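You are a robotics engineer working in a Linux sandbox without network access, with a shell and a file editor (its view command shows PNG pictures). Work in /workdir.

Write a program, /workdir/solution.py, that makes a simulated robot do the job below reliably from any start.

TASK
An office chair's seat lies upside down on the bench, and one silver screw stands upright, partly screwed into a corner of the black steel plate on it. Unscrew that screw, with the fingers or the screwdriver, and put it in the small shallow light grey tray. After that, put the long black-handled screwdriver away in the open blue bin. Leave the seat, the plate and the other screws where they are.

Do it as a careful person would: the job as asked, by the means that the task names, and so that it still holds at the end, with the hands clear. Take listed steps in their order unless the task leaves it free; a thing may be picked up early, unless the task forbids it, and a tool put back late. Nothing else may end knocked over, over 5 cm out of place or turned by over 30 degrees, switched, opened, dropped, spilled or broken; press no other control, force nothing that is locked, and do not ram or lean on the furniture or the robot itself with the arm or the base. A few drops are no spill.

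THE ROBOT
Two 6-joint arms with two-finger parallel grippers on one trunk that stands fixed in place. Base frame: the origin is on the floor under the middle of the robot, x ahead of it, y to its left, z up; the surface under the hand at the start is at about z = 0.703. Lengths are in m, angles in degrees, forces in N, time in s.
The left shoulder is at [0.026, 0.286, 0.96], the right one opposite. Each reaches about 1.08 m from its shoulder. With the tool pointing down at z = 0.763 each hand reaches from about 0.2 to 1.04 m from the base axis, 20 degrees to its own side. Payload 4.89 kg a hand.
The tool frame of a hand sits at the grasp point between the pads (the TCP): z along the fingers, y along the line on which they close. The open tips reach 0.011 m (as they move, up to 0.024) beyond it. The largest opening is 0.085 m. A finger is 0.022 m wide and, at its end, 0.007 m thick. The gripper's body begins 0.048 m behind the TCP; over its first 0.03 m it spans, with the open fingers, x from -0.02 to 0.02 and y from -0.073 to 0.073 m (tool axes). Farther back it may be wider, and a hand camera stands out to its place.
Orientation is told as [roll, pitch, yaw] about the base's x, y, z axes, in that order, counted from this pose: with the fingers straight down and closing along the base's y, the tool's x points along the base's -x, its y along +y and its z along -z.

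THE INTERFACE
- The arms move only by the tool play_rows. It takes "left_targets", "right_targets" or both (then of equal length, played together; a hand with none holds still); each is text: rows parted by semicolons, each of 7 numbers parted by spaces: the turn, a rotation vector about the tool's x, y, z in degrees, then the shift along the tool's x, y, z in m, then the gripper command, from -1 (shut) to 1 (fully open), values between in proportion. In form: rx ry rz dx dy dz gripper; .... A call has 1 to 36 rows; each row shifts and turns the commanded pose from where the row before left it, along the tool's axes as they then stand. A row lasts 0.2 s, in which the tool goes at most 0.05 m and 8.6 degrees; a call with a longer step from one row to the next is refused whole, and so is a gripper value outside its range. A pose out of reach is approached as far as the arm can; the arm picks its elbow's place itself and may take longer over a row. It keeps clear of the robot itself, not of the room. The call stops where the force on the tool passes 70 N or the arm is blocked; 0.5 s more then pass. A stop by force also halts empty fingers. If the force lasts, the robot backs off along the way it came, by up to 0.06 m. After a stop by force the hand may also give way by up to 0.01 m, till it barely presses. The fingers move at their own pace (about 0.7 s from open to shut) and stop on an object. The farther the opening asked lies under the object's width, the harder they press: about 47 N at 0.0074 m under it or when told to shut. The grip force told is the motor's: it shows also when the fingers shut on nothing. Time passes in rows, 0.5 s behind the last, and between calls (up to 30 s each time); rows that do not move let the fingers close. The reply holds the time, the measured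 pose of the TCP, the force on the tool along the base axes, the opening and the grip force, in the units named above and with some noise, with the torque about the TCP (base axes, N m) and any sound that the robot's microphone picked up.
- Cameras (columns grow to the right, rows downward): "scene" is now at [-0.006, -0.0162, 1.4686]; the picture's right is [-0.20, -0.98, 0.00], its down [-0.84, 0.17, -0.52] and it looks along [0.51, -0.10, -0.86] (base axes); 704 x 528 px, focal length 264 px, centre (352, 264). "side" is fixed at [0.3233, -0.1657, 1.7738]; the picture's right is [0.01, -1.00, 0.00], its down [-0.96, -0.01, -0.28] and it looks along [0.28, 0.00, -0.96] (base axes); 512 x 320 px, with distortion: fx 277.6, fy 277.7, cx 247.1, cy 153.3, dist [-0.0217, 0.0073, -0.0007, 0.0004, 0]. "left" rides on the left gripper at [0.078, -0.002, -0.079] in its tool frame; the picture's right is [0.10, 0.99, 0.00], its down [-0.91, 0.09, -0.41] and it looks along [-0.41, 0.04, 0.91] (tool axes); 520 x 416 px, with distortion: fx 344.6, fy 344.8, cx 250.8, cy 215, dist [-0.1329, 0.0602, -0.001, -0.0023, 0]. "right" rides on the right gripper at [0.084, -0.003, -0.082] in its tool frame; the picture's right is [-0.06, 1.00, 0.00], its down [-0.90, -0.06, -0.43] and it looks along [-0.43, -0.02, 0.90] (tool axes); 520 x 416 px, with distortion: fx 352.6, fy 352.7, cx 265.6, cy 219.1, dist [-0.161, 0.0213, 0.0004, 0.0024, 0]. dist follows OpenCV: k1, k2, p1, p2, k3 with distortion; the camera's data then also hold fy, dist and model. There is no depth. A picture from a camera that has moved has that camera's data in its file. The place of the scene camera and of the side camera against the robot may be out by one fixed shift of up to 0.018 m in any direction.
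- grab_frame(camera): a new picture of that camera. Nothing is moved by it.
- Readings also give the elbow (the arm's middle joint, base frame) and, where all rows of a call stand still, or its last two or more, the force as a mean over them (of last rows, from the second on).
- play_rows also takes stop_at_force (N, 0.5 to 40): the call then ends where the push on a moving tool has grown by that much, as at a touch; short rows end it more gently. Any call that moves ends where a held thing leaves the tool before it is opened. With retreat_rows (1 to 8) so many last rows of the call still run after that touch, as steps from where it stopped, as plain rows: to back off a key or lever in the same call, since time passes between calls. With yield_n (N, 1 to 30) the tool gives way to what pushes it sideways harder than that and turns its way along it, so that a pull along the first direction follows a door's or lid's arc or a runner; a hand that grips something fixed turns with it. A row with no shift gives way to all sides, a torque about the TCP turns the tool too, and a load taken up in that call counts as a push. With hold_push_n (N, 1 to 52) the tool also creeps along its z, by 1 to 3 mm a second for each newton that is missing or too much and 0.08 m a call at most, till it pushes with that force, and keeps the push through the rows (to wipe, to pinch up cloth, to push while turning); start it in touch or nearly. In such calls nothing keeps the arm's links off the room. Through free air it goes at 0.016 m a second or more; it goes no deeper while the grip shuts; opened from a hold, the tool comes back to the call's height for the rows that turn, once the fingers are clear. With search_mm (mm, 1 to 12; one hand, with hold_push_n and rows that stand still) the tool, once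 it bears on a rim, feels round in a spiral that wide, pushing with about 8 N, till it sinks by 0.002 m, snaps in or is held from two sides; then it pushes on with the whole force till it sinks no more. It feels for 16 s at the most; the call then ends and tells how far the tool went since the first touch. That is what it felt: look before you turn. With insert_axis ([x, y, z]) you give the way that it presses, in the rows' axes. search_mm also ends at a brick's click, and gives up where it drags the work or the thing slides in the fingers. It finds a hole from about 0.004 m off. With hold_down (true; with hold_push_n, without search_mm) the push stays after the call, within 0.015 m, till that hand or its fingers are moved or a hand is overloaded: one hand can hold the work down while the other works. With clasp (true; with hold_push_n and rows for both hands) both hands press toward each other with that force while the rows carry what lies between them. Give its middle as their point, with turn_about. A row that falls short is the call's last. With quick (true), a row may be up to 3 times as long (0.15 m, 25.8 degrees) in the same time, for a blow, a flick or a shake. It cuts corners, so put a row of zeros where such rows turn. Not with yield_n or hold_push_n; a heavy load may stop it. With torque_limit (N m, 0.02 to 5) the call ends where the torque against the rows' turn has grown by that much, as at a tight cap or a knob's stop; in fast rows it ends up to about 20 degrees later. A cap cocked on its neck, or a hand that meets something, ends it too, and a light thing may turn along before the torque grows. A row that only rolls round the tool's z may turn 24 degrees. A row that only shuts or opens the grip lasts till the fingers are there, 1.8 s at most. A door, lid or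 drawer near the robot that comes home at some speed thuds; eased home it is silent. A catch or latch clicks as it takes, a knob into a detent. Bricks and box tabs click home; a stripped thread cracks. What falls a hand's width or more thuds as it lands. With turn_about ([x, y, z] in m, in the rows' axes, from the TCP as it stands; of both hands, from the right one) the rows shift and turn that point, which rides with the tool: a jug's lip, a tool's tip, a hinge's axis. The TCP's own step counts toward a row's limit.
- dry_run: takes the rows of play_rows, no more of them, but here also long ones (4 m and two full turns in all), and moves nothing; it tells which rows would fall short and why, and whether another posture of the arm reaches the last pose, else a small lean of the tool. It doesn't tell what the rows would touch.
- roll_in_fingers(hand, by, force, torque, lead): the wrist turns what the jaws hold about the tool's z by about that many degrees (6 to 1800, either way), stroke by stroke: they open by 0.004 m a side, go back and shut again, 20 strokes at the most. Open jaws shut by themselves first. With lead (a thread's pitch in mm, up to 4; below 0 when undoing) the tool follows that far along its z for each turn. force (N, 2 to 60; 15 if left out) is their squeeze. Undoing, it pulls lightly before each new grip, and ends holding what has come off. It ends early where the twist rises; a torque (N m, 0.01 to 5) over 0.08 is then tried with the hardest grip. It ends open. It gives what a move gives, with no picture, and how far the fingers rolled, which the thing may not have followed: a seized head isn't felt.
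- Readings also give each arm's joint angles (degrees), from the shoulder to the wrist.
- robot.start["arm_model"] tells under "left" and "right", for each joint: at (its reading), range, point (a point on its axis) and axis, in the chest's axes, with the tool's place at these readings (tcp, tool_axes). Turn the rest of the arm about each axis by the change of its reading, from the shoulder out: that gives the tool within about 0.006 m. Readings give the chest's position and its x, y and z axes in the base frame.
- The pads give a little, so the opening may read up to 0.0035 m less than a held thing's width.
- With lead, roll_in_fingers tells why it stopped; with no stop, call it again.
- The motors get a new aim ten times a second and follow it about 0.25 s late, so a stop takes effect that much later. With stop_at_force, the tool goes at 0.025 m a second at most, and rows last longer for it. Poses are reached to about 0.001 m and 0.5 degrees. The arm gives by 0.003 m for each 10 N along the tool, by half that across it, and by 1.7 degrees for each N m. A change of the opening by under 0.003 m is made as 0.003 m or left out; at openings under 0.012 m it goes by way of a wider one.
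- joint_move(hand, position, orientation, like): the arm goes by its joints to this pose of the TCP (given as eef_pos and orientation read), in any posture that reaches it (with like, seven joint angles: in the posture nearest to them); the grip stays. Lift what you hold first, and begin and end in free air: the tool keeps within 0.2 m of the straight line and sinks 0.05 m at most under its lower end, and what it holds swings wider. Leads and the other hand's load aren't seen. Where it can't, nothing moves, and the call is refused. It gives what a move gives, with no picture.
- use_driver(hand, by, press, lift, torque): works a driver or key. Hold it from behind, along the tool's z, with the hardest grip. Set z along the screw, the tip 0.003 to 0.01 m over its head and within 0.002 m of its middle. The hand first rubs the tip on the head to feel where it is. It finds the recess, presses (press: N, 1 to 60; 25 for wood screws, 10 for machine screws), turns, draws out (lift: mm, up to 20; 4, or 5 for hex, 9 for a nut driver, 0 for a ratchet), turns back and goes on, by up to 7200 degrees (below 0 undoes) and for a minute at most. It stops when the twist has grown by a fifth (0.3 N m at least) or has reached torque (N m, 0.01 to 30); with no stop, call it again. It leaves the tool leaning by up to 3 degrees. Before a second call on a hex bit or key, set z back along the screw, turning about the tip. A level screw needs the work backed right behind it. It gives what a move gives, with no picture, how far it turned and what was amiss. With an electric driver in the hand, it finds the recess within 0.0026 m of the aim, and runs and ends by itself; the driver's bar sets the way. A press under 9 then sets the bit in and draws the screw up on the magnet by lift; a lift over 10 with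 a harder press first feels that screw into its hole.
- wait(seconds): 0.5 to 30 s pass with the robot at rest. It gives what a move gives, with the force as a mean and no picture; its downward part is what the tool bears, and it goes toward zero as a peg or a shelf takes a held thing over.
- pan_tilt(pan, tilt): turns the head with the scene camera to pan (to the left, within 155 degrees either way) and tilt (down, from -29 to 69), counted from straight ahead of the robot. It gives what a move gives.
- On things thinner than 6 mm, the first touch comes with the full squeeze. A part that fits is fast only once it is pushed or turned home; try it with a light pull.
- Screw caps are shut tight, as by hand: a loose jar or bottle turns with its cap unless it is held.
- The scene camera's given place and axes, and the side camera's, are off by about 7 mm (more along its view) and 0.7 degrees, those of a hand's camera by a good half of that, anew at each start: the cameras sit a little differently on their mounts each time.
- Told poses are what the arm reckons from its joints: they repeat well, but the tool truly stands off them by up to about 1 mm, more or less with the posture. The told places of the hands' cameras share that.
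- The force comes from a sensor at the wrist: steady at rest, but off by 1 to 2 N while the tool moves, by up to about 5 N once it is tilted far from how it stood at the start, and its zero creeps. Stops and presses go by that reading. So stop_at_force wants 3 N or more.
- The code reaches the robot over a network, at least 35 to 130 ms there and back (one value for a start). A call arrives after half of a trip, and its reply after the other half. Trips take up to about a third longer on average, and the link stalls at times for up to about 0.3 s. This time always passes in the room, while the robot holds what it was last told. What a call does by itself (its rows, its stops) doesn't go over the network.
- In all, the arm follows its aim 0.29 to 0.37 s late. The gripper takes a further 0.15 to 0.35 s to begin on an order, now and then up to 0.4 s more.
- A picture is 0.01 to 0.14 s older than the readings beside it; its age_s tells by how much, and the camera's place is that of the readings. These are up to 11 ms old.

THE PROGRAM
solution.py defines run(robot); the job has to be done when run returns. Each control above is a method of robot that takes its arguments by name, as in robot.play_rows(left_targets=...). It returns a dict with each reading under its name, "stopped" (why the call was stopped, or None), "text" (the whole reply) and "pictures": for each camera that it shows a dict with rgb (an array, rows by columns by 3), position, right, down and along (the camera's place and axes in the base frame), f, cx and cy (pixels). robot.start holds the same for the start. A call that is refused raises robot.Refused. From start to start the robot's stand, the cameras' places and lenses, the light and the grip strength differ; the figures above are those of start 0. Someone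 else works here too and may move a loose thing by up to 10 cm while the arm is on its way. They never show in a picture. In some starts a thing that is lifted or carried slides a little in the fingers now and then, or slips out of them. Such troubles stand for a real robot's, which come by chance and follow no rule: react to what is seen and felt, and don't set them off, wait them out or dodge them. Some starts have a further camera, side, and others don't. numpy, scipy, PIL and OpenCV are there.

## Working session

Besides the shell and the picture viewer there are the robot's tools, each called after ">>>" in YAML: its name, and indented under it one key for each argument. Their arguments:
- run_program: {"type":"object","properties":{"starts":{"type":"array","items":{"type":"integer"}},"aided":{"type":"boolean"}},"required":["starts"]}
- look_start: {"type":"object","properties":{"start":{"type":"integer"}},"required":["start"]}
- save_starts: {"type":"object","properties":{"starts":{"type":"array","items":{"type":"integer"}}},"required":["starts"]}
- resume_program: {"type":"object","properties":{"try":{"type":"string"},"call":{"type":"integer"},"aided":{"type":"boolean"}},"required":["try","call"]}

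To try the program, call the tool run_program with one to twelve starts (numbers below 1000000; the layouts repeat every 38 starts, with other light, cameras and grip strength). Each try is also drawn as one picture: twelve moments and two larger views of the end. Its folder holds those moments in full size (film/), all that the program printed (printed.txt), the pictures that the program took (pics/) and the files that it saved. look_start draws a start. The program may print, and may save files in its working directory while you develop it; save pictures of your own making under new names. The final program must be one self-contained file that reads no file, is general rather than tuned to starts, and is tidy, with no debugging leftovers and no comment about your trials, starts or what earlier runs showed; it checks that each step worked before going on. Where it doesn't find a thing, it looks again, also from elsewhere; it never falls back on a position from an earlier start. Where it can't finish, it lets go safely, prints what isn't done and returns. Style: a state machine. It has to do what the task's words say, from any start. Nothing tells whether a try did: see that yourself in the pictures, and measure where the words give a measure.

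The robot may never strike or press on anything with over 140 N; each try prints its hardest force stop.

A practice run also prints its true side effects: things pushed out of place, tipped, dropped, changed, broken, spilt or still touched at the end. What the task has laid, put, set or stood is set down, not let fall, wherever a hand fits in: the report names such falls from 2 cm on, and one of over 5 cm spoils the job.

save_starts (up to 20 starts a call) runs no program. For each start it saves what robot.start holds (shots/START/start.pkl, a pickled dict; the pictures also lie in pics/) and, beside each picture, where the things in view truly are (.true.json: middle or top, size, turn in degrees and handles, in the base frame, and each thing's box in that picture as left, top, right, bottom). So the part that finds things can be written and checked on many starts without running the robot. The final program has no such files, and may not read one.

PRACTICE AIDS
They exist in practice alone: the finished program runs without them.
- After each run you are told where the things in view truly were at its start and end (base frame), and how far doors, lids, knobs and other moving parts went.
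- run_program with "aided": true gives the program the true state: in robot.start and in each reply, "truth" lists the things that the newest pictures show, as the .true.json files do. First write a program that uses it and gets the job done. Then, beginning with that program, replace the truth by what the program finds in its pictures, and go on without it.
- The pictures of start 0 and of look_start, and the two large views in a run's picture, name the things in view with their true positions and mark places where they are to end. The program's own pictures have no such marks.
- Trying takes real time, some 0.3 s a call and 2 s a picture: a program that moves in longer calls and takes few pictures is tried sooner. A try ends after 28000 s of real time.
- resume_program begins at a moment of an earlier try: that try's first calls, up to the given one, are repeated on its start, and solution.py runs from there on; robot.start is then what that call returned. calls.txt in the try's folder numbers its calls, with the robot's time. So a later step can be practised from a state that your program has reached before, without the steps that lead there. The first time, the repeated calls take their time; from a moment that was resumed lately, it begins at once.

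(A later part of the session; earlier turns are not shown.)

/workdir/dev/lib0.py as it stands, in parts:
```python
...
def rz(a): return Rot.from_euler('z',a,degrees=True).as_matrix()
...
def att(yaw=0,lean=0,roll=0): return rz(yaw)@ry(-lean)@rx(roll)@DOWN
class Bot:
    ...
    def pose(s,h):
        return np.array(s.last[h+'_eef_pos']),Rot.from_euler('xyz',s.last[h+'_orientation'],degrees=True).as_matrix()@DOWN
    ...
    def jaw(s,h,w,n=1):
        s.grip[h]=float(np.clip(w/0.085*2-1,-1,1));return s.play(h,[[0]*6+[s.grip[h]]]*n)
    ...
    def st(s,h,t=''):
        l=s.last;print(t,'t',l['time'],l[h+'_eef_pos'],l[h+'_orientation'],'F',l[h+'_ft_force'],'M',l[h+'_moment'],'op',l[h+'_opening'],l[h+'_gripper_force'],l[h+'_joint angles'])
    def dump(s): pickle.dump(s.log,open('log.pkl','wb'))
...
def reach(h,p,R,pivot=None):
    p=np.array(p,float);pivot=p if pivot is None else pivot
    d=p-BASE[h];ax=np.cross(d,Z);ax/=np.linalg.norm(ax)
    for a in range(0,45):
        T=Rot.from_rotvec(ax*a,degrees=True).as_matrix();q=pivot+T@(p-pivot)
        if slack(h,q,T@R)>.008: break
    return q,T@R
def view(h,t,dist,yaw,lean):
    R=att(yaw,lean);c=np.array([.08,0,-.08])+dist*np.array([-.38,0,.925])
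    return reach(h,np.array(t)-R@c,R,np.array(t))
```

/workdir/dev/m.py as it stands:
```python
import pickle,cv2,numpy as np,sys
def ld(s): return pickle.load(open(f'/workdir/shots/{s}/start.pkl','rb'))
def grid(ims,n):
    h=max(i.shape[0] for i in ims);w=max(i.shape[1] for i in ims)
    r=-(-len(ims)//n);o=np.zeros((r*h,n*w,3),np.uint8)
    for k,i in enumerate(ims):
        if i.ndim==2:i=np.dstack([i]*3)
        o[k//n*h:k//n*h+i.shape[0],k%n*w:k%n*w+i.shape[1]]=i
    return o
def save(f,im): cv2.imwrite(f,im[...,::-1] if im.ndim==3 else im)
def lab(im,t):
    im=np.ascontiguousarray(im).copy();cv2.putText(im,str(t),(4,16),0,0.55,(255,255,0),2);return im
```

>>> run_program:
  starts: [62,47,41]
  aided: true

```text
start 62: the program ran to its end; ended at 45 s after 40 calls; force stops 0; side effects: none; picture: runs/006_start62/film.png
truly, at the start (base frame, m): long cross-head screwdriver middle [0.929, -0.033, 0.782], turned -16.0 degrees; blue parts bin middle [0.468, -0.119, 0.752], turned -108.0 degrees; castor wheel middle [0.657, -0.448, 0.736], turned to -0.0 degrees (shut 0.0, open 360.0); chair castor middle [0.666, -0.429, 0.718], turned -34.0 degrees; machine screw middle [0.707, -0.268, 0.703], turned -37.0 degrees; castor wheel middle [0.764, -0.454, 0.736], turned to -0.0 degrees (shut 0.0, open 360.0); castor wheel middle [0.657, -0.45, 0.703], turned to 0.1 degrees (shut 0.0, open 360.0); machine screw middle [0.742, -0.283, 0.703], turned -34.0 degrees; chair castor middle [0.759, -0.434, 0.718], turned 6.0 degrees; screw tray middle [0.74, -0.252, 0.705], turned -96.0 degrees; machine screw middle [0.733, -0.221, 0.703], turned -154.0 degrees; sponge middle [0.59, -0.513, 0.71]; machine screw middle [0.761, -0.237, 0.703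], turned 1.0 degrees; castor wheel middle [0.765, -0.456, 0.703], turned to 0.1 degrees (shut 0.0, open 360.0); mobile phone middle [0.649, 0.125, 0.698], turned -168.0 degrees
truly, at the end (base frame, m): long cross-head screwdriver middle [0.929, -0.033, 0.782], turned -16.0 degrees; blue parts bin middle [0.468, -0.119, 0.752], turned -108.0 degrees; mobile phone middle [0.649, 0.125, 0.698], turned -168.0 degrees; castor wheel middle [0.657, -0.448, 0.736], turned to -0.0 degrees (shut 0.0, open 360.0); sponge middle [0.59, -0.513, 0.71]
truly, parts that move: castor wheel turns from 0 (shut) to 360 (open) degrees: -0 at the start, -0 to -0 on the way, -0 at the end; castor wheel turns from 0 (shut) to 360 (open) degrees: -0 at the start, -0 to -0 on the way, -0 at the end; castor wheel turns from 0 (shut) to 360 (open) degrees: 0.1 at the start, 0.1 to 0.1 on the way, 0.1 at the end; castor wheel turns from 0 (shut) to 360 (open) degrees: 0.1 at the start, 0.1 to 0.1 on the way, 0.1 at the end; castor wheel turns from 0 (shut) to 360 (open) degrees: -0 at the start, -0 to -0 on the way, -0 at the end; gas lift outer tube slides from 0 (shut) to 100 (open) mm: -0 at the start, -0 to -0 on the way, -0 at the end; tilt tension knob turns from 0 (shut) to 720 (open) degrees: 0 at the start, 0 to 0 on the way, 0 at the end; tilt housing turns from 0 (shut) to 10 (open) degrees: -0 at the start, -0 to -0 on the way, -0 at the end

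start 47: the program ran to its end; ended at 44 s after 40 calls; force stops 0; side effects: none; picture: runs/006_start47/film.png
truly, at the start (base frame, m): long cross-head screwdriver middle [0.946, 0.056, 0.797], turned 175.0 degrees; blue parts bin middle [0.499, -0.086, 0.773], turned -79.0 degrees; castor wheel middle [0.683, -0.382, 0.75], turned to -0.0 degrees (shut 0.0, open 360.0); machine screw middle [0.731, -0.223, 0.717], turned -29.0 degrees; chair castor middle [0.693, -0.363, 0.733], turned -35.0 degrees; machine screw middle [0.75, -0.173, 0.717], turned -146.0 degrees; mobile phone middle [0.688, 0.163, 0.713], turned -17.0 degrees; screw tray middle [0.761, -0.203, 0.72], turned -88.0 degrees; machine screw middle [0.767, -0.233, 0.717], turned -26.0 degrees; castor wheel middle [0.683, -0.384, 0.717], turned to 0.1 degrees (shut 0.0, open 360.0); sponge middle [0.591, -0.449, 0.725]; machine screw middle [0.78, -0.185, 0.717], turned 9.0 degrees
truly, at the end (base frame, m): long cross-head screwdriver middle [0.946, 0.056, 0.797], turned 175.0 degrees; blue parts bin middle [0.499, -0.086, 0.773], turned -79.0 degrees; scrubbing brush middle [0.547, -0.61, 0.751], turned -129.0 degrees; sponge middle [0.591, -0.449, 0.725]; castor wheel middle [0.683, -0.382, 0.75], turned to -0.0 degrees (shut 0.0, open 360.0)
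truly, parts that move: castor wheel turns from 0 (shut) to 360 (open) degrees: -0 at the start, -0 to -0 on the way, -0 at the end; castor wheel turns from 0 (shut) to 360 (open) degrees: 0.1 at the start, 0.1 to 0.1 on the way, 0.1 at the end; castor wheel turns from 0 (shut) to 360 (open) degrees: -0 at the start, -0 to -0 on the way, -0 at the end; gas lift outer tube slides from 0 (shut) to 100 (open) mm: -0 at the start, -0 to -0 on the way, -0 at the end; tilt tension knob turns from 0 (shut) to 720 (open) degrees: 0 at the start, 0 to 0 on the way, 0 at the end; tilt housing turns from 0 (shut) to 10 (open) degrees: -0 at the start, -0 to -0 on the way, -0 at the end; seat height lever turns from 0 (shut) to 9 (open) degrees: -0 at the start, -0 to -0 on the way, -0 at the end; castor wheel turns from 0 (shut) to 360 (open) degrees: -0 at the start, -0 to -0 on the way, -0 at the end

start 41: the program ran to its end; ended at 47 s after 40 calls; force stops 0; side effects: none; picture: runs/006_start41/film.png
truly, at the start (base frame, m): long cross-head screwdriver middle [0.924, 0.049, 0.779], turned -27.0 degrees; blue parts bin middle [0.488, -0.059, 0.756], turned -93.0 degrees; mobile phone middle [0.64, 0.248, 0.695], turned 51.0 degrees; castor wheel middle [0.666, -0.371, 0.732], turned to -0.0 degrees (shut 0.0, open 360.0); chair castor middle [0.675, -0.353, 0.715], turned -36.0 degrees; castor wheel middle [0.665, -0.373, 0.699], turned to 0.1 degrees (shut 0.0, open 360.0)
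truly, at the end (base frame, m): long cross-head screwdriver middle [0.924, 0.049, 0.779], turned -27.0 degrees; blue parts bin middle [0.488, -0.059, 0.756], turned -93.0 degrees
truly, parts that move: castor wheel turns from 0 (shut) to 360 (open) degrees: -0 at the start, -0 to -0 on the way, -0 at the end; castor wheel turns from 0 (shut) to 360 (open) degrees: 0.1 at the start, 0.1 to 0.1 on the way, 0.1 at the end; gas lift outer tube slides from 0 (shut) to 100 (open) mm: -0 at the start, -0 to -0 on the way, -0 at the end; tilt tension knob turns from 0 (shut) to 720 (open) degrees: 0 at the start, 0 to 0 on the way, 0 at the end; tilt housing turns from 0 (shut) to 10 (open) degrees: -0 at the start, -0 to -0 on the way, -0 at the end; seat height lever turns from 0 (shut) to 9 (open) degrees: -0 at the start, -0 to -0 on the way, -0 at the end; castor wheel turns from 0 (shut) to 360 (open) degrees: -0 at the start, -0 to -0 on the way, -0 at the end; castor wheel turns from 0 (shut) to 360 (open) degrees: 0.1 at the start, 0.1 to 0.1 on the way, 0.1 at the end
```

```bash
cd /workdir; cat runs/006*/printed.txt; cd dev; python3 -c "
from m import *
L=pickle.load(open('../runs/006_start62/log.pkl','rb'))
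save('../v/a.png',grid([lab(cv2.resize(l['pic']['rgb'],(400,320),interpolation=cv2.INTER_AREA),'%d %s'%(i,l['tag'])) for i,l in enumerate(L)],5))
"
```

```text
(no output)
```

View /workdir/v/a.png

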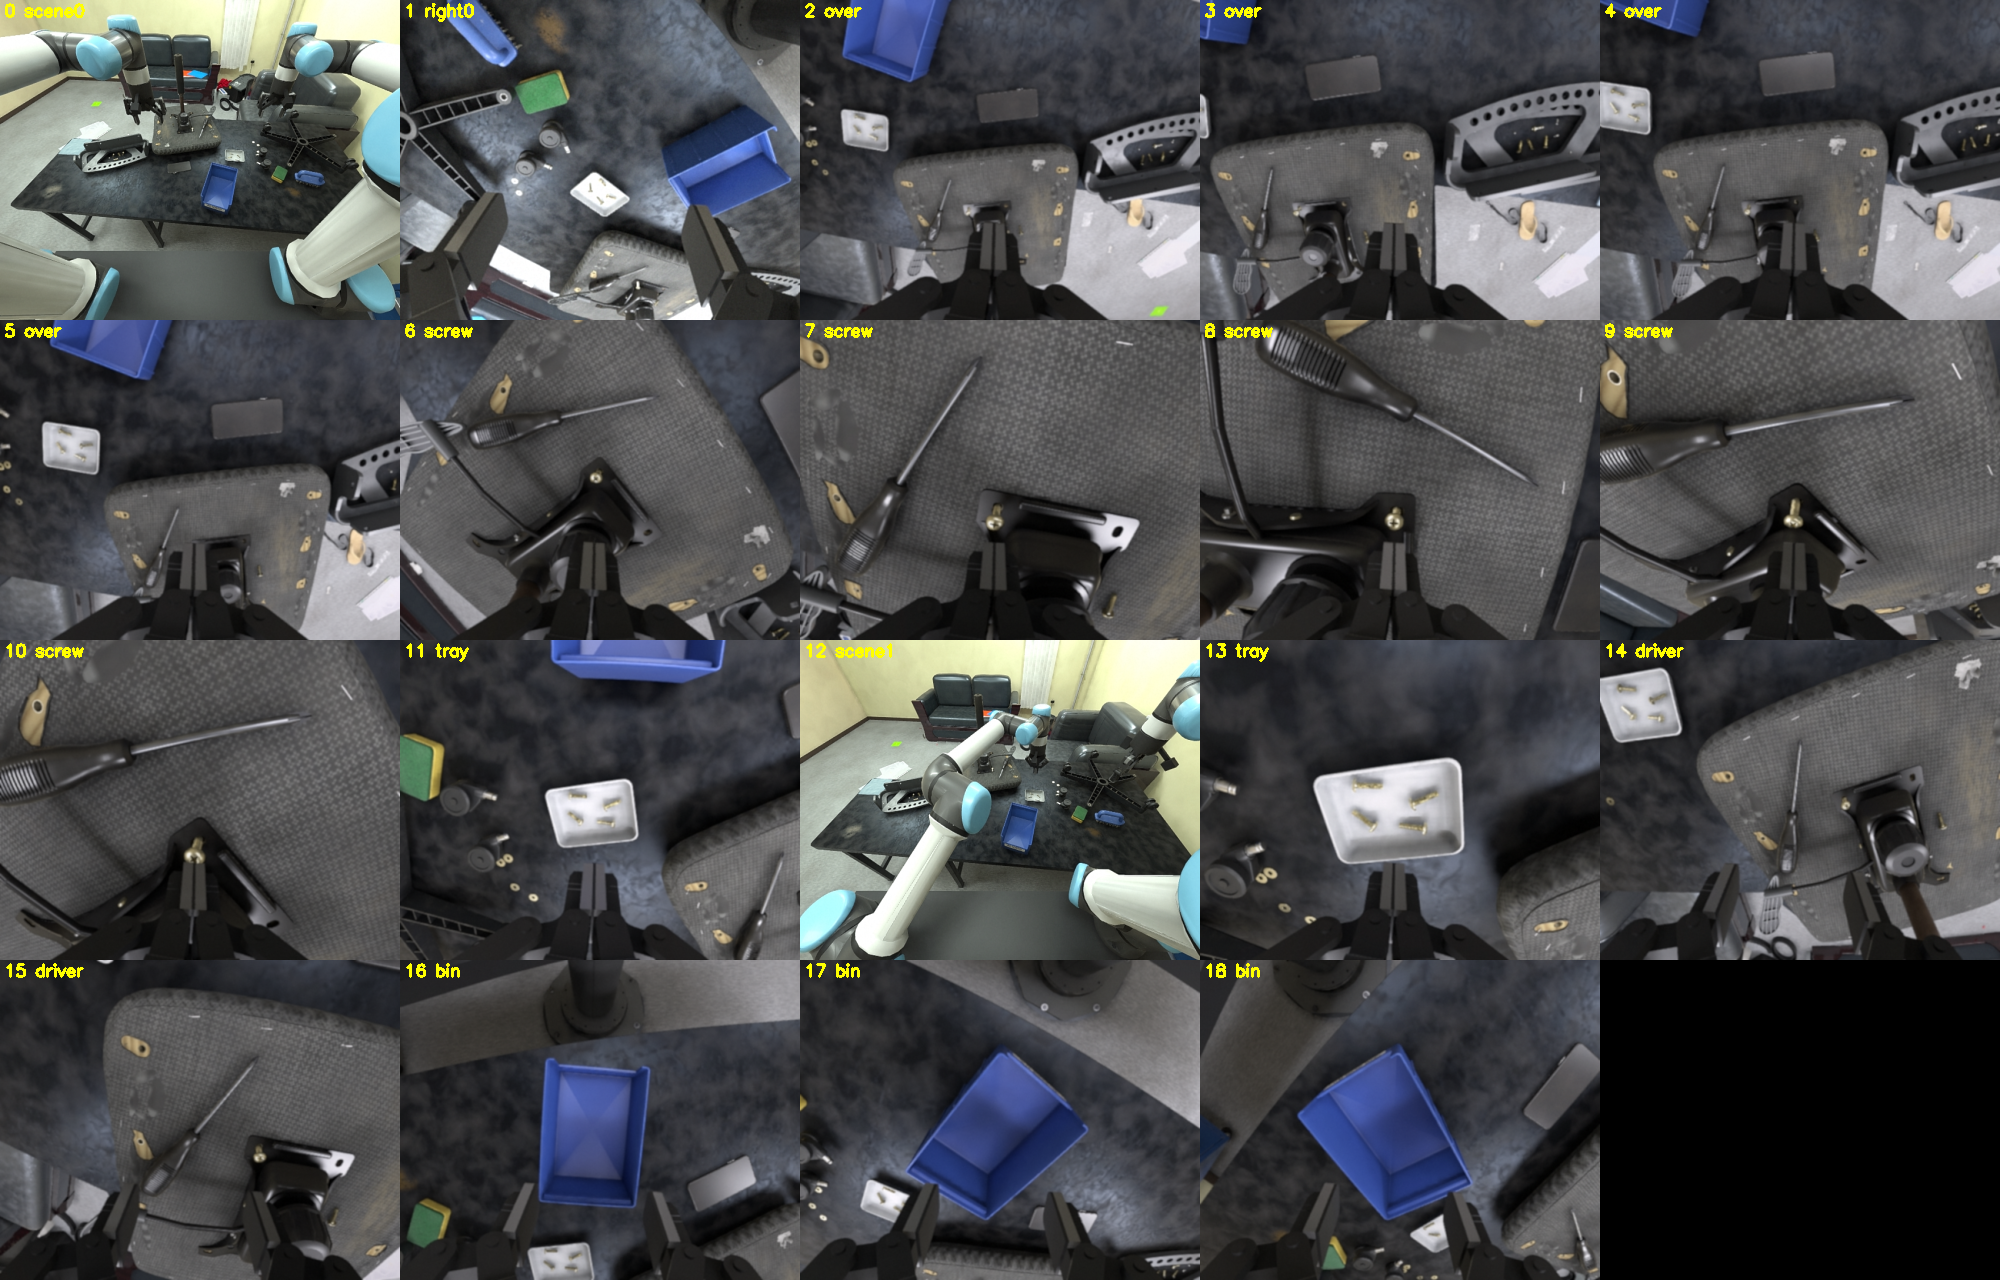

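```bash
cd /workdir/dev; cat >> m.py <<'E'
def proj(p,X):
    X=np.asarray(X,float);A=np.array([p['right'],p['down'],p['along']]);c=(X-p['position'])@A.T
    x,y=c[...,0]/c[...,2],c[...,1]/c[...,2];k1,k2,p1,p2,k3=p.get('dist',[0]*5);r=x*x+y*y;s=1+k1*r+k2*r*r
    return np.stack([p['f']*(x*s+2*p1*x*y+p2*(r+2*x*x))+p['cx'],p.get('fy',p['f'])*(y*s+p1*(r+2*y*y)+2*p2*x*y)+p['cy']],-1)
def find(T,n,c=lambda x:True):
    for x in T:
        if x['name']==n and c(x): return x
def gam(im,g=.7): return (255*(im/255)**g).astype('uint8')
E
python3 -c "
from m import *
ims=[]
for r in ('006_start47','006_start41'):
  L=pickle.load(open('../runs/%s/log.pkl'%r,'rb'))
  for i in (1,16,17):
    l=L[i];b=find(l['truth'],'blue parts bin');print(b);a=np.radians(b['yaw']);u=np.array([np.cos(a),np.sin(a),0]);v=np.array([-u[1],u[0],0])
    P=np.array([b['centre']+u*i*b['size'][0]/2+v*j*b['size'][1]/2+np.array([0,0,k*b['size'][2]/2]) for i in(-1,1) for j in(-1,1) for k in (-1,1)])
    q=proj(l['pic'],P);c=q.mean(0);S=2.4
    M=np.array([[S,0,320-S*c[0]],[0,S,320-S*c[1]]]);im=cv2.warpAffine(gam(l['pic']['rgb']),M,(640,640),flags=cv2.INTER_CUBIC)
    for x in q: cv2.circle(im,tuple(int(t) for t in (x-c)*S+320),3,(255,255,0),-1)
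    ims.append(im)
save('../v/a.png',grid(ims,3))
"
```

```text
{'name': 'blue parts bin', 'centre': [0.499, -0.086, 0.773], 'size': [0.142, 0.247, 0.129], 'yaw': -79.0, 'tilt': 0, 'foot_top_z': [0.709, 0.837], 'handles': [[0.38, -0.11, 0.775]]}
{'name': 'blue parts bin', 'centre': [0.499, -0.086, 0.773], 'size': [0.142, 0.247, 0.129], 'yaw': -79.0, 'tilt': 0, 'foot_top_z': [0.709, 0.837], 'handles': [[0.38, -0.11, 0.775]]}
{'name': 'blue parts bin', 'centre': [0.499, -0.086, 0.773], 'size': [0.142, 0.247, 0.129], 'yaw': -79.0, 'tilt': 0, 'foot_top_z': [0.709, 0.837], 'handles': [[0.38, -0.11, 0.775]]}
{'name': 'blue parts bin', 'centre': [0.488, -0.059, 0.756], 'size': [0.158, 0.229, 0.131], 'yaw': -93.0, 'tilt': 0, 'foot_top_z': [0.691, 0.822], 'handles': [[0.376, -0.053, 0.759]]}
{'name': 'blue parts bin', 'centre': [0.488, -0.059, 0.756], 'size': [0.158, 0.229, 0.131], 'yaw': -93.0, 'tilt': 0, 'foot_top_z': [0.691, 0.822], 'handles': [[0.376, -0.053, 0.759]]}
{'name': 'blue parts bin', 'centre': [0.488, -0.059, 0.756], 'size': [0.158, 0.229, 0.131], 'yaw': -93.0, 'tilt': 0, 'foot_top_z': [0.691, 0.822], 'handles': [[0.376, -0.053, 0.759]]}
```

View /workdir/v/a.png

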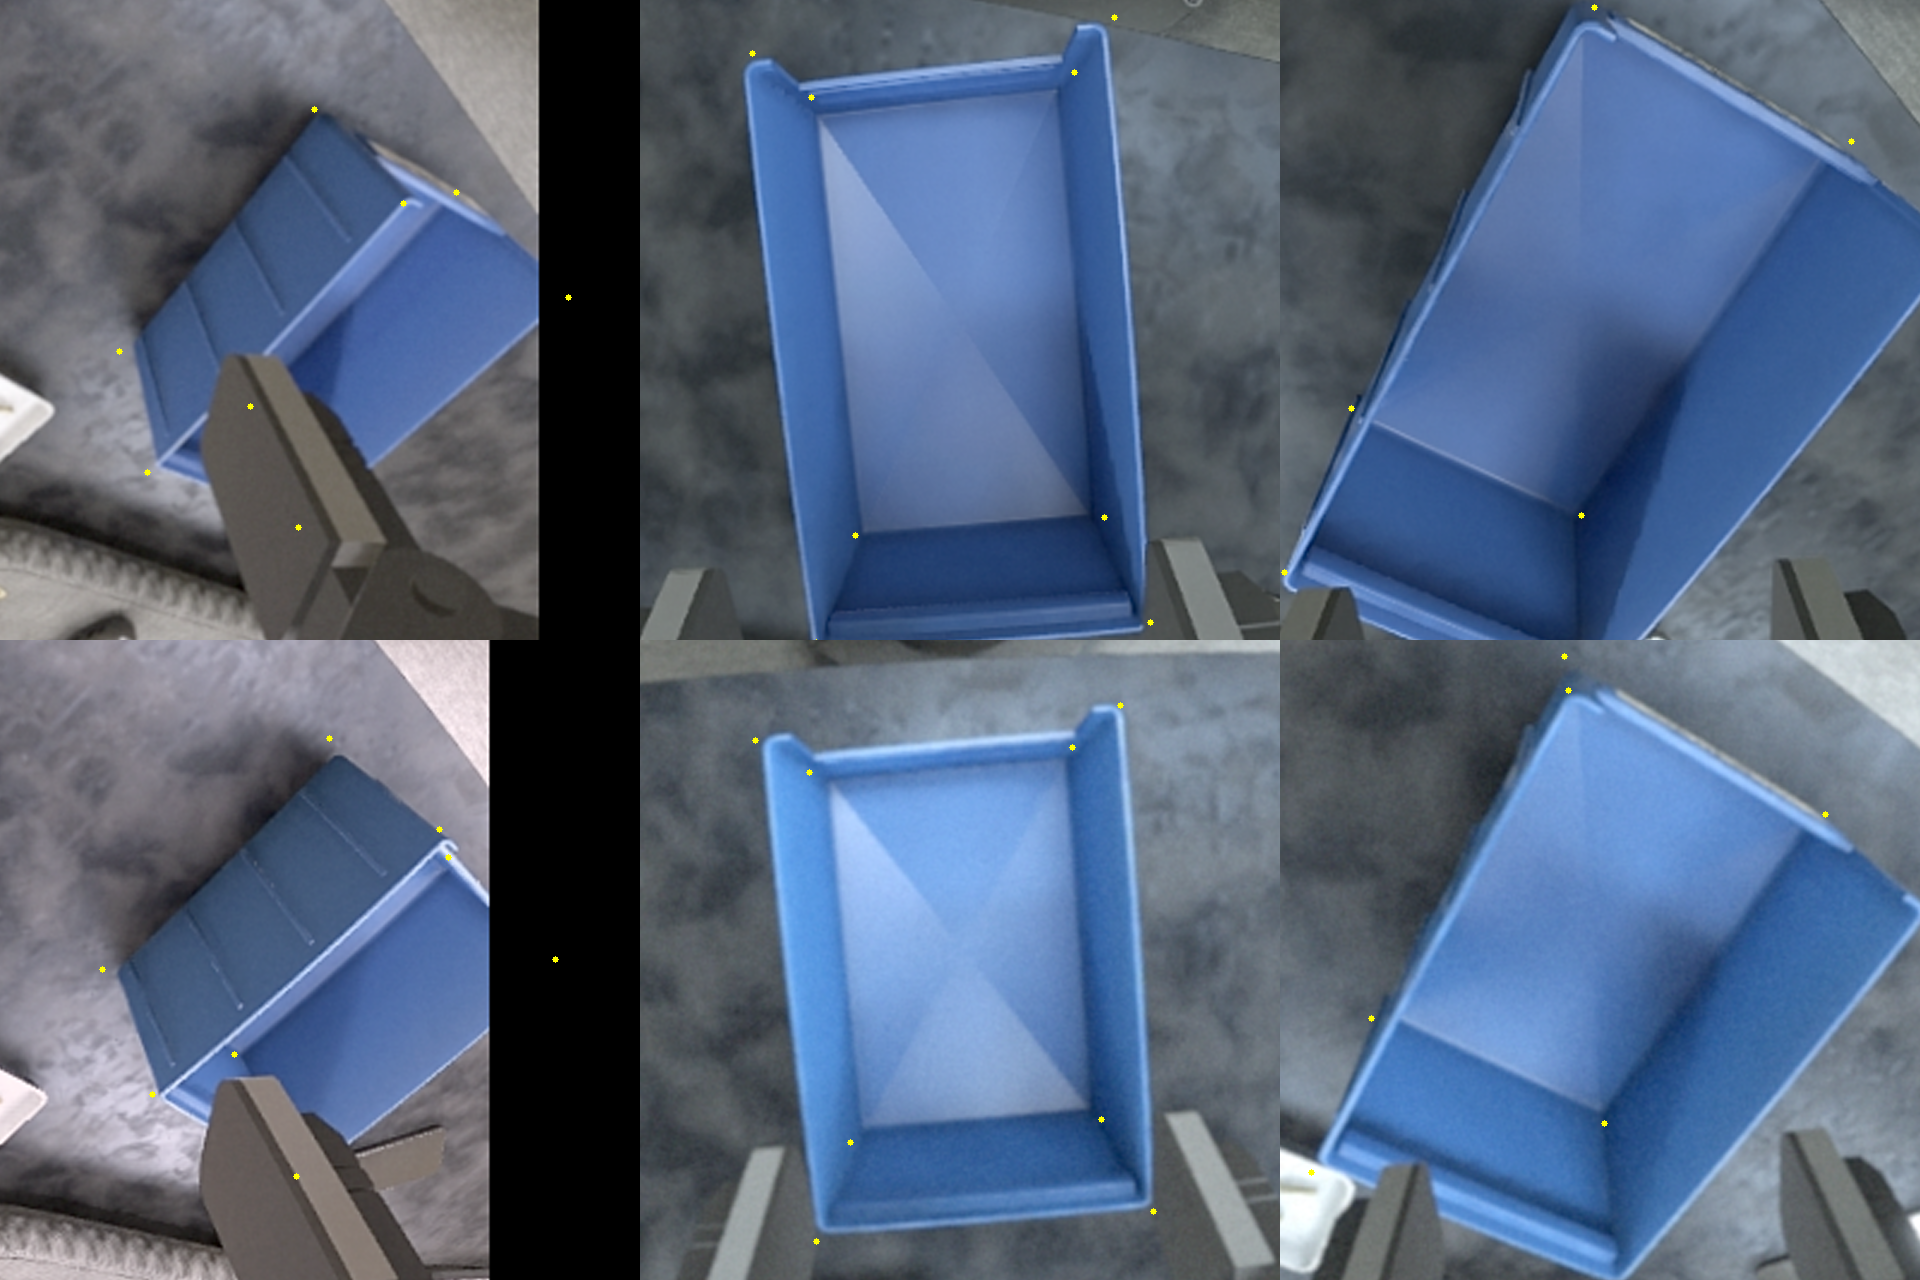

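```bash
cd /workdir/dev; cat >> m.py <<'E'
def back(p,uv,z):
    K=np.array([[p['f'],0,p['cx']],[0,p.get('fy',p['f']),p['cy']],[0,0,1]]);n=cv2.undistortPoints(np.asarray(uv,float).reshape(-1,1,2),K,np.array(p.get('dist',[0.]*5))).reshape(-1,2)
    d=n[:,:1]*p['right']+n[:,1:]*p['down']+p['along'];return p['position']+d*((z-p['position'][2])/d[:,2])[:,None]
def ortho(p,c,yaw,hw,hh,res):
    a=np.radians(yaw);u=np.array([np.cos(a),np.sin(a),0]);v=np.array([-u[1],u[0],0])
    X=np.array(c)+np.arange(-hw,hw,res)[None,:,None]*u-np.arange(-hh,hh,res)[:,None,None]*v
    q=proj(p,X).astype('f4');return cv2.remap(p['rgb'],q[...,0],q[...,1],cv2.INTER_CUBIC)
np.set_printoptions(precision=4,suppress=True,linewidth=200)
E
python3 -c "
from m import *
ims=[]
for r,pts,top in (('006_start47',[(180,117),(418,90),(448,515),(221,533)],[(104,63),(466,22),(505,630),(172,648)]),('006_start41',[(191,145),(426,120),(447,470),(222,487)],[(122,96),(483,64),(515,566),(176,594)])):
    L=pickle.load(open('../runs/%s/log.pkl'%r,'rb'))
    l=L[16];b=find(l['truth'],'blue parts bin');a=np.radians(b['yaw']);u=np.array([np.cos(a),np.sin(a),0]);v=np.array([-u[1],u[0],0])
    P=np.array([b['centre']+u*i*b['size'][0]/2+v*j*b['size'][1]/2+np.array([0,0,k*b['size'][2]/2]) for i in(-1,1) for j in(-1,1) for k in (-1,1)])
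    c=proj(l['pic'],P).mean(0);print(b['size'])
    for pp,z in((pts,b['foot_top_z'][0]+.004),(top,b['foot_top_z'][1])):
      X=back(l['pic'],(np.array(pp)-320)/2.4+c,z)-b['centre'];print(X@u,X@v)
    l=L[15];d=find(l['truth'],'long cross-head screwdriver');print(d)
    im=gam(ortho(l['pic'],d['centre'],d['yaw'],.13,.04,.0002))
    for k in range(0,1300,50): cv2.line(im,(k,0),(k,12 if k!=650 else 30),(255,255,0))
    ims.append(im)
save('../v/a.png',grid(ims,1))
"
```

```text
[0.142, 0.247, 0.129]
[ 0.0666 -0.061  -0.0612  0.0668] [-0.112  -0.1143  0.1192  0.1208]
[ 0.075  -0.0678 -0.0686  0.0734] [-0.1205 -0.1223  0.1272  0.1263]
{'name': 'long cross-head screwdriver', 'centre': [0.946, 0.056, 0.797], 'size': [0.034, 0.034, 0.217], 'yaw': 175.0, 'tilt': 88, 'foot_top_z': [0.775, 0.818]}
[0.158, 0.229, 0.131]
[ 0.0662 -0.0735 -0.0698  0.07  ] [-0.1054 -0.1069  0.1061  0.1037]
[ 0.0759 -0.0802 -0.0795  0.0784] [-0.1159 -0.1148  0.1117  0.1103]
{'name': 'long cross-head screwdriver', 'centre': [0.924, 0.049, 0.779], 'size': [0.034, 0.034, 0.217], 'yaw': -27.0, 'tilt': 88, 'foot_top_z': [0.757, 0.8]}
```

View /workdir/v/a.png

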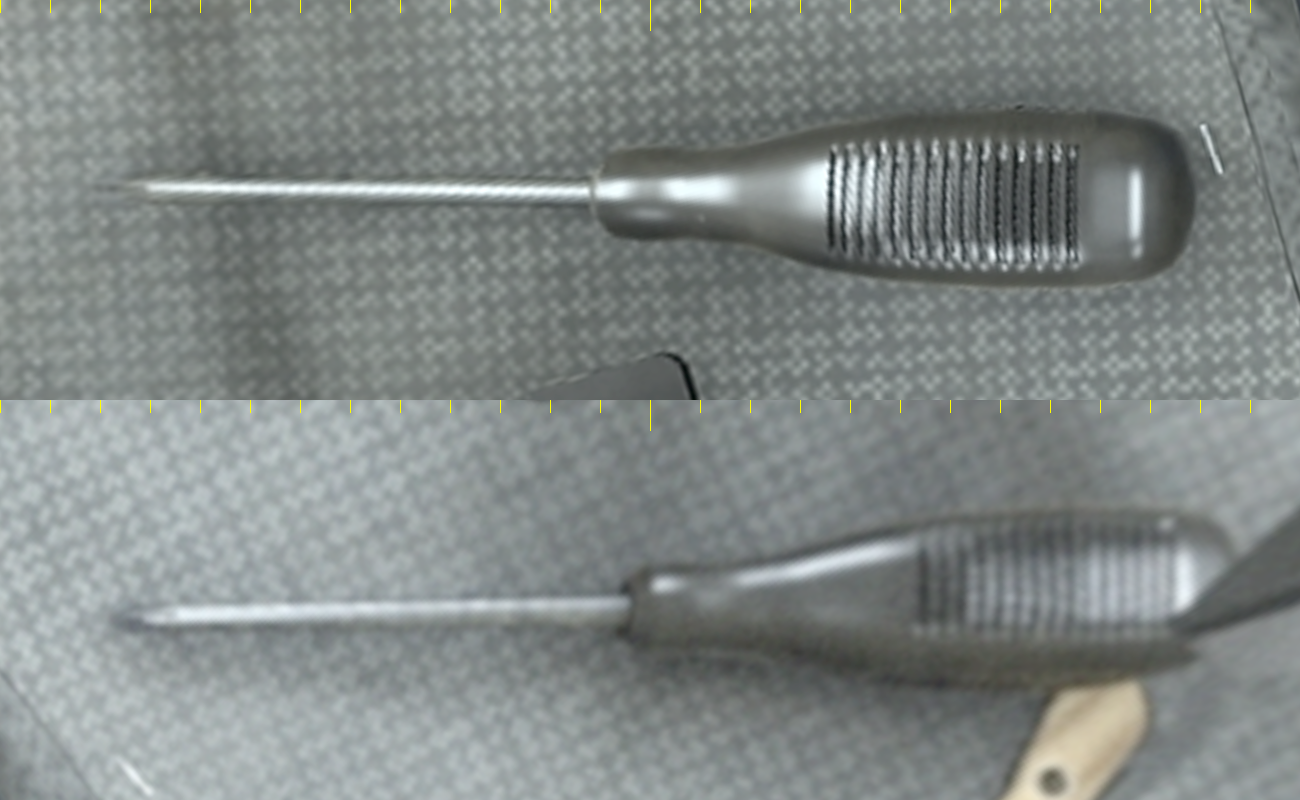

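```bash
cd /workdir/dev; cat > plan.py <<'E'
from lib0 import *
from scipy.optimize import least_squares
import time
def hand_balls(w):
    a=np.arccos(((.0502-(.0854-w)/2)-.0132)/.0575);d=a-.871
    fy,fz=.0132+.0575*np.cos(a),-.077+.0575*np.sin(a)
    kn=np.array([.0306+.0317*np.cos(d-.119),-.083+.0317*np.sin(d-.119)]);heel=np.array([fy+.018,fz-.0065])
    B=[]
    for sx in(-1,1):
        for sy in(-1,1):
            for t in np.linspace(0,1,4): y,z=kn+(heel-kn)*t;B.append((sx*.009,sy*y,z,.0065))
            B.append((sx*.008,sy*(w/2+.004),fz+.041,.004));B.append((sx*.006,sy*(w/2+.007),fz+.015,.007))
            for sz in(-1,1): B.append((.084+.010*(sx*.91-sz*.41),sy*.010,-.093+.010*(sx*.41+sz*.91),.006))
    B+=[(0,0,-.10,.04),(0,0,-.14,.042),(0,0,-.18,.045),(.06,0,-.115,.008),(-.045,0,-.12,.015)]
    return np.array(B)
DR=np.array([(-.106,.003),(-.06,.003),(0,.009),(.04,.014),(.07,.018),(.092,.018)])
def clear(P,r,W,L,H):
    x,y,z=P[...,0],np.abs(P[...,1]),P[...,2]
    wall=np.interp(z,[0,H],[.0075,.0035]);over=2*np.maximum(0,z-r-H-.002)
    side=W/2-wall-y+over-r
    back=L/2-wall-x-np.interp(z+r,[H-.06,H-.03],[0,.012])+over-r
    front=np.maximum(L/2-wall+x+over,np.minimum(z-.53*H,W/2-.016-y))-r
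    return np.stack([side,back,front,z-r+.005])
def plan(W,L,H,s,lean,sign,roll0=0):
    # driver frame: x to butt
    R=att(0 if sign>0 else 180,lean,roll0);p=np.array([s,0,0])-R[:,2]*.016
    w=np.interp(s,[.018,.04,.065],[.017,.029,.034])
    hb=hand_balls(w+.005);B=np.vstack([np.c_[hb[:,:3]@R.T+p,hb[:,3]],np.c_[DR[:,0],0*DR,DR[:,1]]])
    hs=.023+np.arange(12)*.0125
    def cl(q):
        q=q.reshape(-1,5);M=Rot.from_euler('xyz',q[:,2:]*10).as_matrix()
        P=np.einsum('nij,kj->nki',M,B[:,:3])+np.c_[q[:,:2],hs][:,None]
        return clear(P,B[:,3],W,L,H)
    def res(q):
        c=cl(q);Q=q.reshape(-1,5)
        e=np.sqrt((np.exp(np.minimum(-c/.004,8))**2).sum((0,2)))
        return np.r_[e,np.diff(Q,axis=0).ravel()*25,Q[:,2]*1.5,Q[:,3]*1.5,Q[0,3]*30]
    out=[]
    for th in(20,200):
        q=np.tile([0,0,0,0,np.radians(th)/10],len(hs));t=time.time()
        o=least_squares(res,q,max_nfev=40);Q=o.x.reshape(-1,5)
        out.append('%5.1f mm cost %.2f roll %3.0f pit %3.0f th %3.0f'%(cl(o.x).min()*1e3,o.cost,*np.degrees(Q[0,2:]*10)))
    return out,Q
if __name__=='__main__':
  for dims in((.139,.217,.135),(.139,.222,.129),(.152,.217,.117),(.14,.249,.132),(.155,.23,.125)):
    print(dims)
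    for sign in(1,-1):
        for s in(.005,.05):
            for lean in (0,15):
                t=time.time();o,Q=plan(*dims,s,lean,sign);print('  ','far ' if sign>0 else 'near',s,'%2d'%lean,' | '.join(o),'%.1fs'%(time.time()-t))
  print(Q)
E
python3 plan.py
```

```text
(0.139, 0.217, 0.135)
   far  0.005  0   2.2 mm cost 3.27 roll  -2 pit   0 th  29 |   2.8 mm cost 1.95 roll  -0 pit   3 th 209 0.6s
   far  0.005 15  -0.1 mm cost 7.09 roll  -2 pit   2 th  23 |  -7.6 mm cost 52.72 roll   2 pit   9 th 207 0.5s
   far  0.05  0   1.7 mm cost 5.65 roll   8 pit  -5 th  27 |   1.9 mm cost 2.93 roll   9 pit  -3 th 207 0.5s
   far  0.05 15   1.4 mm cost 5.08 roll   4 pit  -2 th  28 |   1.3 mm cost 3.52 roll   3 pit  -3 th 208 0.6s
   near 0.005  0   2.5 mm cost 3.31 roll  -4 pit  -5 th  29 |   2.5 mm cost 1.86 roll  -1 pit  -1 th 208 0.6s
   near 0.005 15  -0.2 mm cost 5.45 roll  -1 pit -14 th  30 |   2.2 mm cost 1.98 roll   0 pit -10 th 208 0.5s
   near 0.05  0  -1.1 mm cost 7.70 roll   1 pit -14 th  27 |  -0.4 mm cost 5.65 roll   6 pit  -2 th 205 0.5s
   near 0.05 15 -40.6 mm cost 4443062.58 roll   3 pit -15 th  25 |  -0.9 mm cost 10.95 roll   4 pit  -5 th 202 0.5s
(0.139, 0.222, 0.129)
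   far  0.005  0   2.8 mm cost 1.94 roll  -1 pit   1 th  28 |   2.7 mm cost 1.32 roll  -1 pit   2 th 208 0.6s
   far  0.005 15   0.4 mm cost 4.08 roll  -1 pit   1 th  22 |  -1.9 mm cost 10.36 roll   3 pit   7 th 207 0.5s
   far  0.05  0   0.4 mm cost 4.79 roll   5 pit  -3 th  25 |   1.1 mm cost 2.50 roll   7 pit  -2 th 206 0.6s
   far  0.05 15   1.3 mm cost 3.27 roll   4 pit  -2 th  27 |   1.3 mm cost 2.27 roll   3 pit  -2 th 207 0.5s
   near 0.005  0   2.8 mm cost 1.93 roll  -3 pit  -3 th  28 |   2.8 mm cost 1.32 roll  -3 pit  -2 th 208 0.6s
   near 0.005 15   1.5 mm cost 3.32 roll  -2 pit -13 th  29 |   0.2 mm cost 3.09 roll   2 pit  -2 th 202 0.6s
   near 0.05  0 -36.3 mm cost 4443071.43 roll  -6 pit  -6 th  20 |  -0.1 mm cost 2.80 roll   8 pit  -2 th 204 0.6s
   near 0.05 15  -9.2 mm cost 81.94 roll   1 pit -19 th  28 |  -0.5 mm cost 5.29 roll   8 pit  -4 th 202 0.5s
(0.152, 0.217, 0.117)
   far  0.005  0   4.7 mm cost 0.65 roll  -1 pit  -0 th  31 |   6.1 mm cost 0.36 roll  -0 pit  -0 th 211 0.5s
   far  0.005 15   3.8 mm cost 0.57 roll  -9 pit   2 th  28 |  -0.9 mm cost 4.32 roll   2 pit   7 th 212 0.5s
   far  0.05  0   4.1 mm cost 1.18 roll   8 pit  -6 th  30 |   6.4 mm cost 0.37 roll  12 pit  -5 th 211 0.6s
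   far  0.05 15   4.5 mm cost 0.85 roll   6 pit  -1 th  31 |   6.3 mm cost 0.41 roll   5 pit  -3 th 211 0.5s
   near 0.005  0   5.2 mm cost 0.60 roll  -2 pit  -2 th  31 |   6.5 mm cost 0.34 roll  -2 pit  -2 th 211 0.5s
   near 0.005 15   4.3 mm cost 1.27 roll  -1 pit -11 th  33 |   3.8 mm cost 0.64 roll   6 pit  -4 th 208 0.5s
   near 0.05  0   4.6 mm cost 1.19 roll   7 pit -10 th  31 |   5.5 mm cost 0.45 roll  12 pit  -6 th 209 0.5s
   near 0.05 15  -4.4 mm cost 9.82 roll   1 pit -16 th  32 |   2.1 mm cost 1.29 roll   9 pit  -6 th 205 0.5s
(0.14, 0.249, 0.132)
   far  0.005  0   2.2 mm cost 0.93 roll   0 pit  -1 th  26 |   2.5 mm cost 0.88 roll   0 pit  -0 th 206 0.6s
   far  0.005 15   1.8 mm cost 1.20 roll  -3 pit   1 th  25 |  -0.2 mm cost 4.83 roll   0 pit   5 th 192 0.6s
   far  0.05  0   0.4 mm cost 2.63 roll   3 pit  -1 th  23 |   0.0 mm cost 2.98 roll   1 pit  -1 th 202 0.5s
   far  0.05 15   1.4 mm cost 1.87 roll   2 pit  -1 th  26 |   1.0 mm cost 2.08 roll   1 pit  -1 th 206 0.5s
   near 0.005  0   2.1 mm cost 0.91 roll   0 pit  -1 th  26 |   2.4 mm cost 0.88 roll   0 pit  -1 th 206 0.5s
   near 0.005 15   3.0 mm cost 0.94 roll   1 pit  -7 th  27 |   1.0 mm cost 1.96 roll  -0 pit  -0 th 200 0.5s
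   near 0.05  0   2.1 mm cost 1.36 roll   5 pit -11 th  27 |   0.0 mm cost 3.30 roll   1 pit  -1 th 201 0.5s
   near 0.05 15  -2.6 mm cost 7.02 roll   3 pit -15 th  27 |  -0.4 mm cost 4.08 roll   3 pit  -1 th 200 0.5s
(0.155, 0.23, 0.125)
   far  0.005  0   9.0 mm cost 0.10 roll  -1 pit  -1 th  29 |   9.2 mm cost 0.09 roll  -1 pit  -0 th 209 0.5s
   far  0.005 15   7.2 mm cost 0.19 roll  -3 pit  -0 th  24 |   2.2 mm cost 1.02 roll  -3 pit   5 th 213 0.5s
   far  0.05  0   8.4 mm cost 0.17 roll   9 pit  -2 th  27 |   9.0 mm cost 0.13 roll  10 pit  -2 th 208 0.6s
   far  0.05 15   8.9 mm cost 0.13 roll   5 pit  -1 th  29 |   9.1 mm cost 0.11 roll   5 pit  -1 th 208 0.6s
   near 0.005  0   9.0 mm cost 0.09 roll  -1 pit  -1 th  30 |   9.2 mm cost 0.08 roll  -2 pit  -1 th 209 0.5s
   near 0.005 15   4.8 mm cost 0.54 roll  -4 pit -10 th  30 |   8.1 mm cost 0.14 roll   2 pit  -5 th 209 0.5s
   near 0.05  0   5.2 mm cost 0.57 roll   6 pit -11 th  33 |   8.3 mm cost 0.14 roll   7 pit  -2 th 206 0.6s
   near 0.05 15  -4.6 mm cost 10.12 roll   0 pit -16 th  33 |   6.4 mm cost 0.25 roll   6 pit  -4 th 203 0.5s
[[ 0.0011  0.0172  0.0112 -0.0074  0.3538]
 [ 0.0008  0.0168  0.0108 -0.0115  0.3539]
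 [ 0.0007  0.0171  0.0103 -0.0136  0.3536]
 [ 0.0006  0.0165  0.0102 -0.0135  0.3544]
 [-0.0003  0.0152  0.0095 -0.0132  0.3557]
 [-0.005   0.0148  0.009  -0.0132  0.3556]
 [-0.0087  0.0146  0.0086 -0.0129  0.356 ]
 [-0.0109  0.0146  0.0083 -0.0121  0.3564]
 [-0.0114  0.0148  0.0081 -0.0115  0.3566]
 [-0.0111  0.0154  0.0079 -0.011   0.3568]
 [-0.0101  0.0165  0.0078 -0.0107  0.3575]
 [-0.0096  0.0171  0.0077 -0.0105  0.3578]]
```

```bash
cd /workdir; (cat dev/lib0.py; sed -n '2,/^def plan/p' dev/plan.py | sed '$d') > solution.py; cat >> solution.py <<'E'
def plan(W,L,H,p,R,w,ths):
    hb=hand_balls(w+.005);B=np.vstack([np.c_[hb[:,:3]@R.T+p,hb[:,3]],np.c_[DR[:,0],0*DR,DR[:,1]]])
    hs=.023+np.arange(12)*.0125
    def cl(q):
        q=q.reshape(-1,5);M=Rot.from_euler('xyz',q[:,2:]*10).as_matrix()
        return clear(np.einsum('nij,kj->nki',M,B[:,:3])+np.c_[q[:,:2],hs][:,None],B[:,3],W,L,H)
    def res(q):
        c=cl(q);Q=q.reshape(-1,5)
        e=np.sqrt((np.logaddexp(0,-c/.003)**2).sum((0,2)))*2
        return np.r_[e,np.diff(Q,axis=0).ravel()*25,Q[:,2]*1.5,Q[:,3]*1.5,Q[0,3]*30]
    o=min((least_squares(res,np.tile([0,0,0,0,np.radians(th)/10],len(hs)),max_nfev=40) for th in ths),key=lambda o:o.cost)
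    Q=o.x.reshape(-1,5);print('plan',cl(o.x).min(),Q[0,:2],np.degrees(Q[0,2:]*10))
    M=Rot.from_euler('xyz',Q[:,2:]*10).as_matrix()
    return [(m@p+[q[0],q[1],z],m@R) for m,q,z in zip(M,Q,hs)][::-1]
def run(robot):
    b=Bot(robot)
    try: job(robot,b)
    finally: b.dump()
def job(robot,b):
    h='left';T=[];g=lambda w:w/.085*2-1
    def pic(c,t):
        T[:0]=b.pic(c,t)['truth'];b.cmd.clear()
    def go(h,pr,*g,**k):
        b.cmd.clear();b.go(h,(*pr,*g),pr,**k)
        if np.linalg.norm(b.pose(h)[0]-pr[0])>.003: b.st(h,'short %s'%pr[0])
    def rel(h,d,**k):
        b.cmd.clear();p,R=b.pose(h);b.go(h,(p+d,R),(p+d,R),**k)
    def show(t,n):
        p,R=b.pose(h)
        for x in b.log[-1]['truth']:
            if n in x['name']: print('  ',t,x['name'],x['centre'],x['yaw'],x['tilt'],'tool',(np.array(x['centre'])-p)@R)
    b.last=robot.pan_tilt(pan=0,tilt=48);pic('scene','scene0')
    go('right',([.42,-.58,1.12],att(45,10)));pic('right','right0')
    go(h,([.66,.15,1.18],att(0,10)));pic(h,'wide')
    c=np.array(find(T,'tilt tension knob')['centre'])+[-.03,-.01,-.08]
    for yaw,lean in((0,8),(0,8),(0,-4)):
        p,R=view(h,c,.38,yaw,lean);p=p+[0,(.06,-.07,0)[len(b.log)-3],0]
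        go(h,reach(h,p,R));pic(h,'over')
    sc=find(T,'machine screw',lambda x:x['tilt']<10)
    top=np.array([*sc['centre'][:2],sc['foot_top_z'][1]]);seat=sc['yaw']+90;print('screw',top,seat)
    for yaw,lean,ht in((seat+25,0,.16),(seat+45,20,.06),(seat+85,0,.06),(seat+5,0,.06)):
        R=att(yaw,lean);go(h,reach(h,top-R[:,2]*ht,R,top),-1);pic(h,'screw')
    def at(yaw,ht): return reach(h,top+ht*Z,att(yaw),top-.003*Z)
    lo,hi=seat+5,seat+85
    go(h,at(lo,.034));go(h,at(lo,.015),step=.001,stop_at_force=3);b.st(h,'touch %.4f'%(b.pose(h)[0][2]-top[2]))
    go(h,at(lo,.034));b.jaw(h,.022);go(h,at(lo,.0155),step=.005,stop_at_force=5);pic(h,'between')
    for k in range(30):
        b.jaw(h,.010);z0=b.pose(h)[0][2];p,R=at(hi,.0155);p[2]=z0+.0002
        go(h,(p,R));b.st(h,' turned');z0=b.pose(h)[0][2];top[2]+=.0002
        rel(h,.003*Z)
        if b.pose(h)[0][2]-z0>.002: print('free',k);break
        rel(h,-.003*Z);b.jaw(h,.022);go(h,at(lo,.0155))
    rel(h,.03*Z,step=.005,stop_at_force=6);pic(h,'held');b.st(h,'lift')
    go(h,at(seat+45,.12));pic(h,'held');
    tr=find(T,'screw tray')['centre']
    go(h,view(h,tr,.30,-20,-5));pic(h,'tray');pic('scene','scene1');show('t1','tray');b.st(h)
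    tr=find(T,'screw tray')['centre']
    go(h,view(h,tr,.20,-20,15));pic(h,'tray');show('t2','screw')
    t=find(T,'screw tray');R=att(t['yaw']+90,25);spot=np.array([*t['centre'][:2],t['foot_top_z'][0]+.002])+rz(t['yaw']+90)@[.014,0,0]
    p,R=reach(h,spot-R[:,2]*.0445,R,spot);go(h,(p+.015*Z,R));pic(h,'traylow');go(h,(p-.006*Z,R),step=.001,stop_at_force=3);b.st(h,'down %s'%p);pic(h,'traylow')
    b.jaw(h,.022,2);rel(h,.05*Z);go(h,view(h,tr,.22,-20,0));pic(h,'tray');show('t3','screw')
    go(h,view(h,tr,.36,-20,0))
    dr=find(T,'long cross-head screwdriver')['centre']
    go(h,view(h,dr,.36,-10,0),1);pic(h,'driver');show('d1','driver')
    d=find(T,'long cross-head screwdriver');yaw=(d['yaw']+90)%180-90
    go(h,view(h,d['centre'],.26,yaw,10));pic(h,'driver');show('d2','driver')
    for ht in(.12,.06,0):
        d=find(T,'long cross-head screwdriver');yaw=(d['yaw']+90)%180-90;D=rz(d['yaw']);c=np.array(d['centre'])
        neck=c+D[:,0]*.005;p,R=reach(h,neck+.015*Z,att(yaw),neck)
        go(h,(p+ht*Z,R),g(.04),**(dict(stop_at_force=5) if ht==0 else {}));pic(h,'driverlow');show('d3','driver')
    b.jaw(h,0);b.st(h,'grip');w=b.last[h+'_opening'];pic(h,'dheld');show('d4','driver');p,R=b.pose(h);pd,Rd=D.T@(p-c),D.T@R
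    rel(h,.03*Z,stop_at_force=8);go(h,reach(h,p+[-.05,-.02,.15],R));pic(h,'dheld');show('d5','driver');b.st(h,'lifted')
    bn=find(T,'blue parts bin');a=bn['yaw']+90
    go(h,view(h,bn['centre'],.40,a+35,-5));pic(h,'binheld');show('b1','bin');show('b1','driver')
    bn=find(T,'blue parts bin');a=bn['yaw']+90;o=np.array([*bn['centre'][:2],bn['foot_top_z'][0]]);th=0 if abs(d['yaw'])<90 else 180
    way=[(rz(a)@p+o,rz(a)@R) for p,R in plan(*bn['size'],pd,Rd,w,(th+25,))]
    go(h,(way[0][0]+.02*Z,way[0][1]));pic(h,'binlow');pic('scene','scene2');show('b2','bin');show('b2','driver')
    b.go(h,*way,(way[-1][0]-.012*Z,way[-1][1]),stop_at_force=4);b.st(h,'in %s'%way[-1][0]);pic(h,'inbin');show('b3','bin');show('b3','driver')
    b.jaw(h,w+.008,2);pic(h,'inbin');show('b4','driver')
    z=b.pose(h)[0][2];b.go(h,*[x for x in way[::-1] if x[0][2]>z+.004],stop_at_force=6)
    for dy,lean,ds in((0,-15,.42),(35,5,.42),(-35,5,.42)):
        go(h,view(h,bn['centre'],ds,a+dy,lean));b.jaw(h,.085);pic(h,'bin')
    show('b5','bin');show('b5','driver')
E
cp solution.py dev/aided1.py
```

```text
(no output)
```

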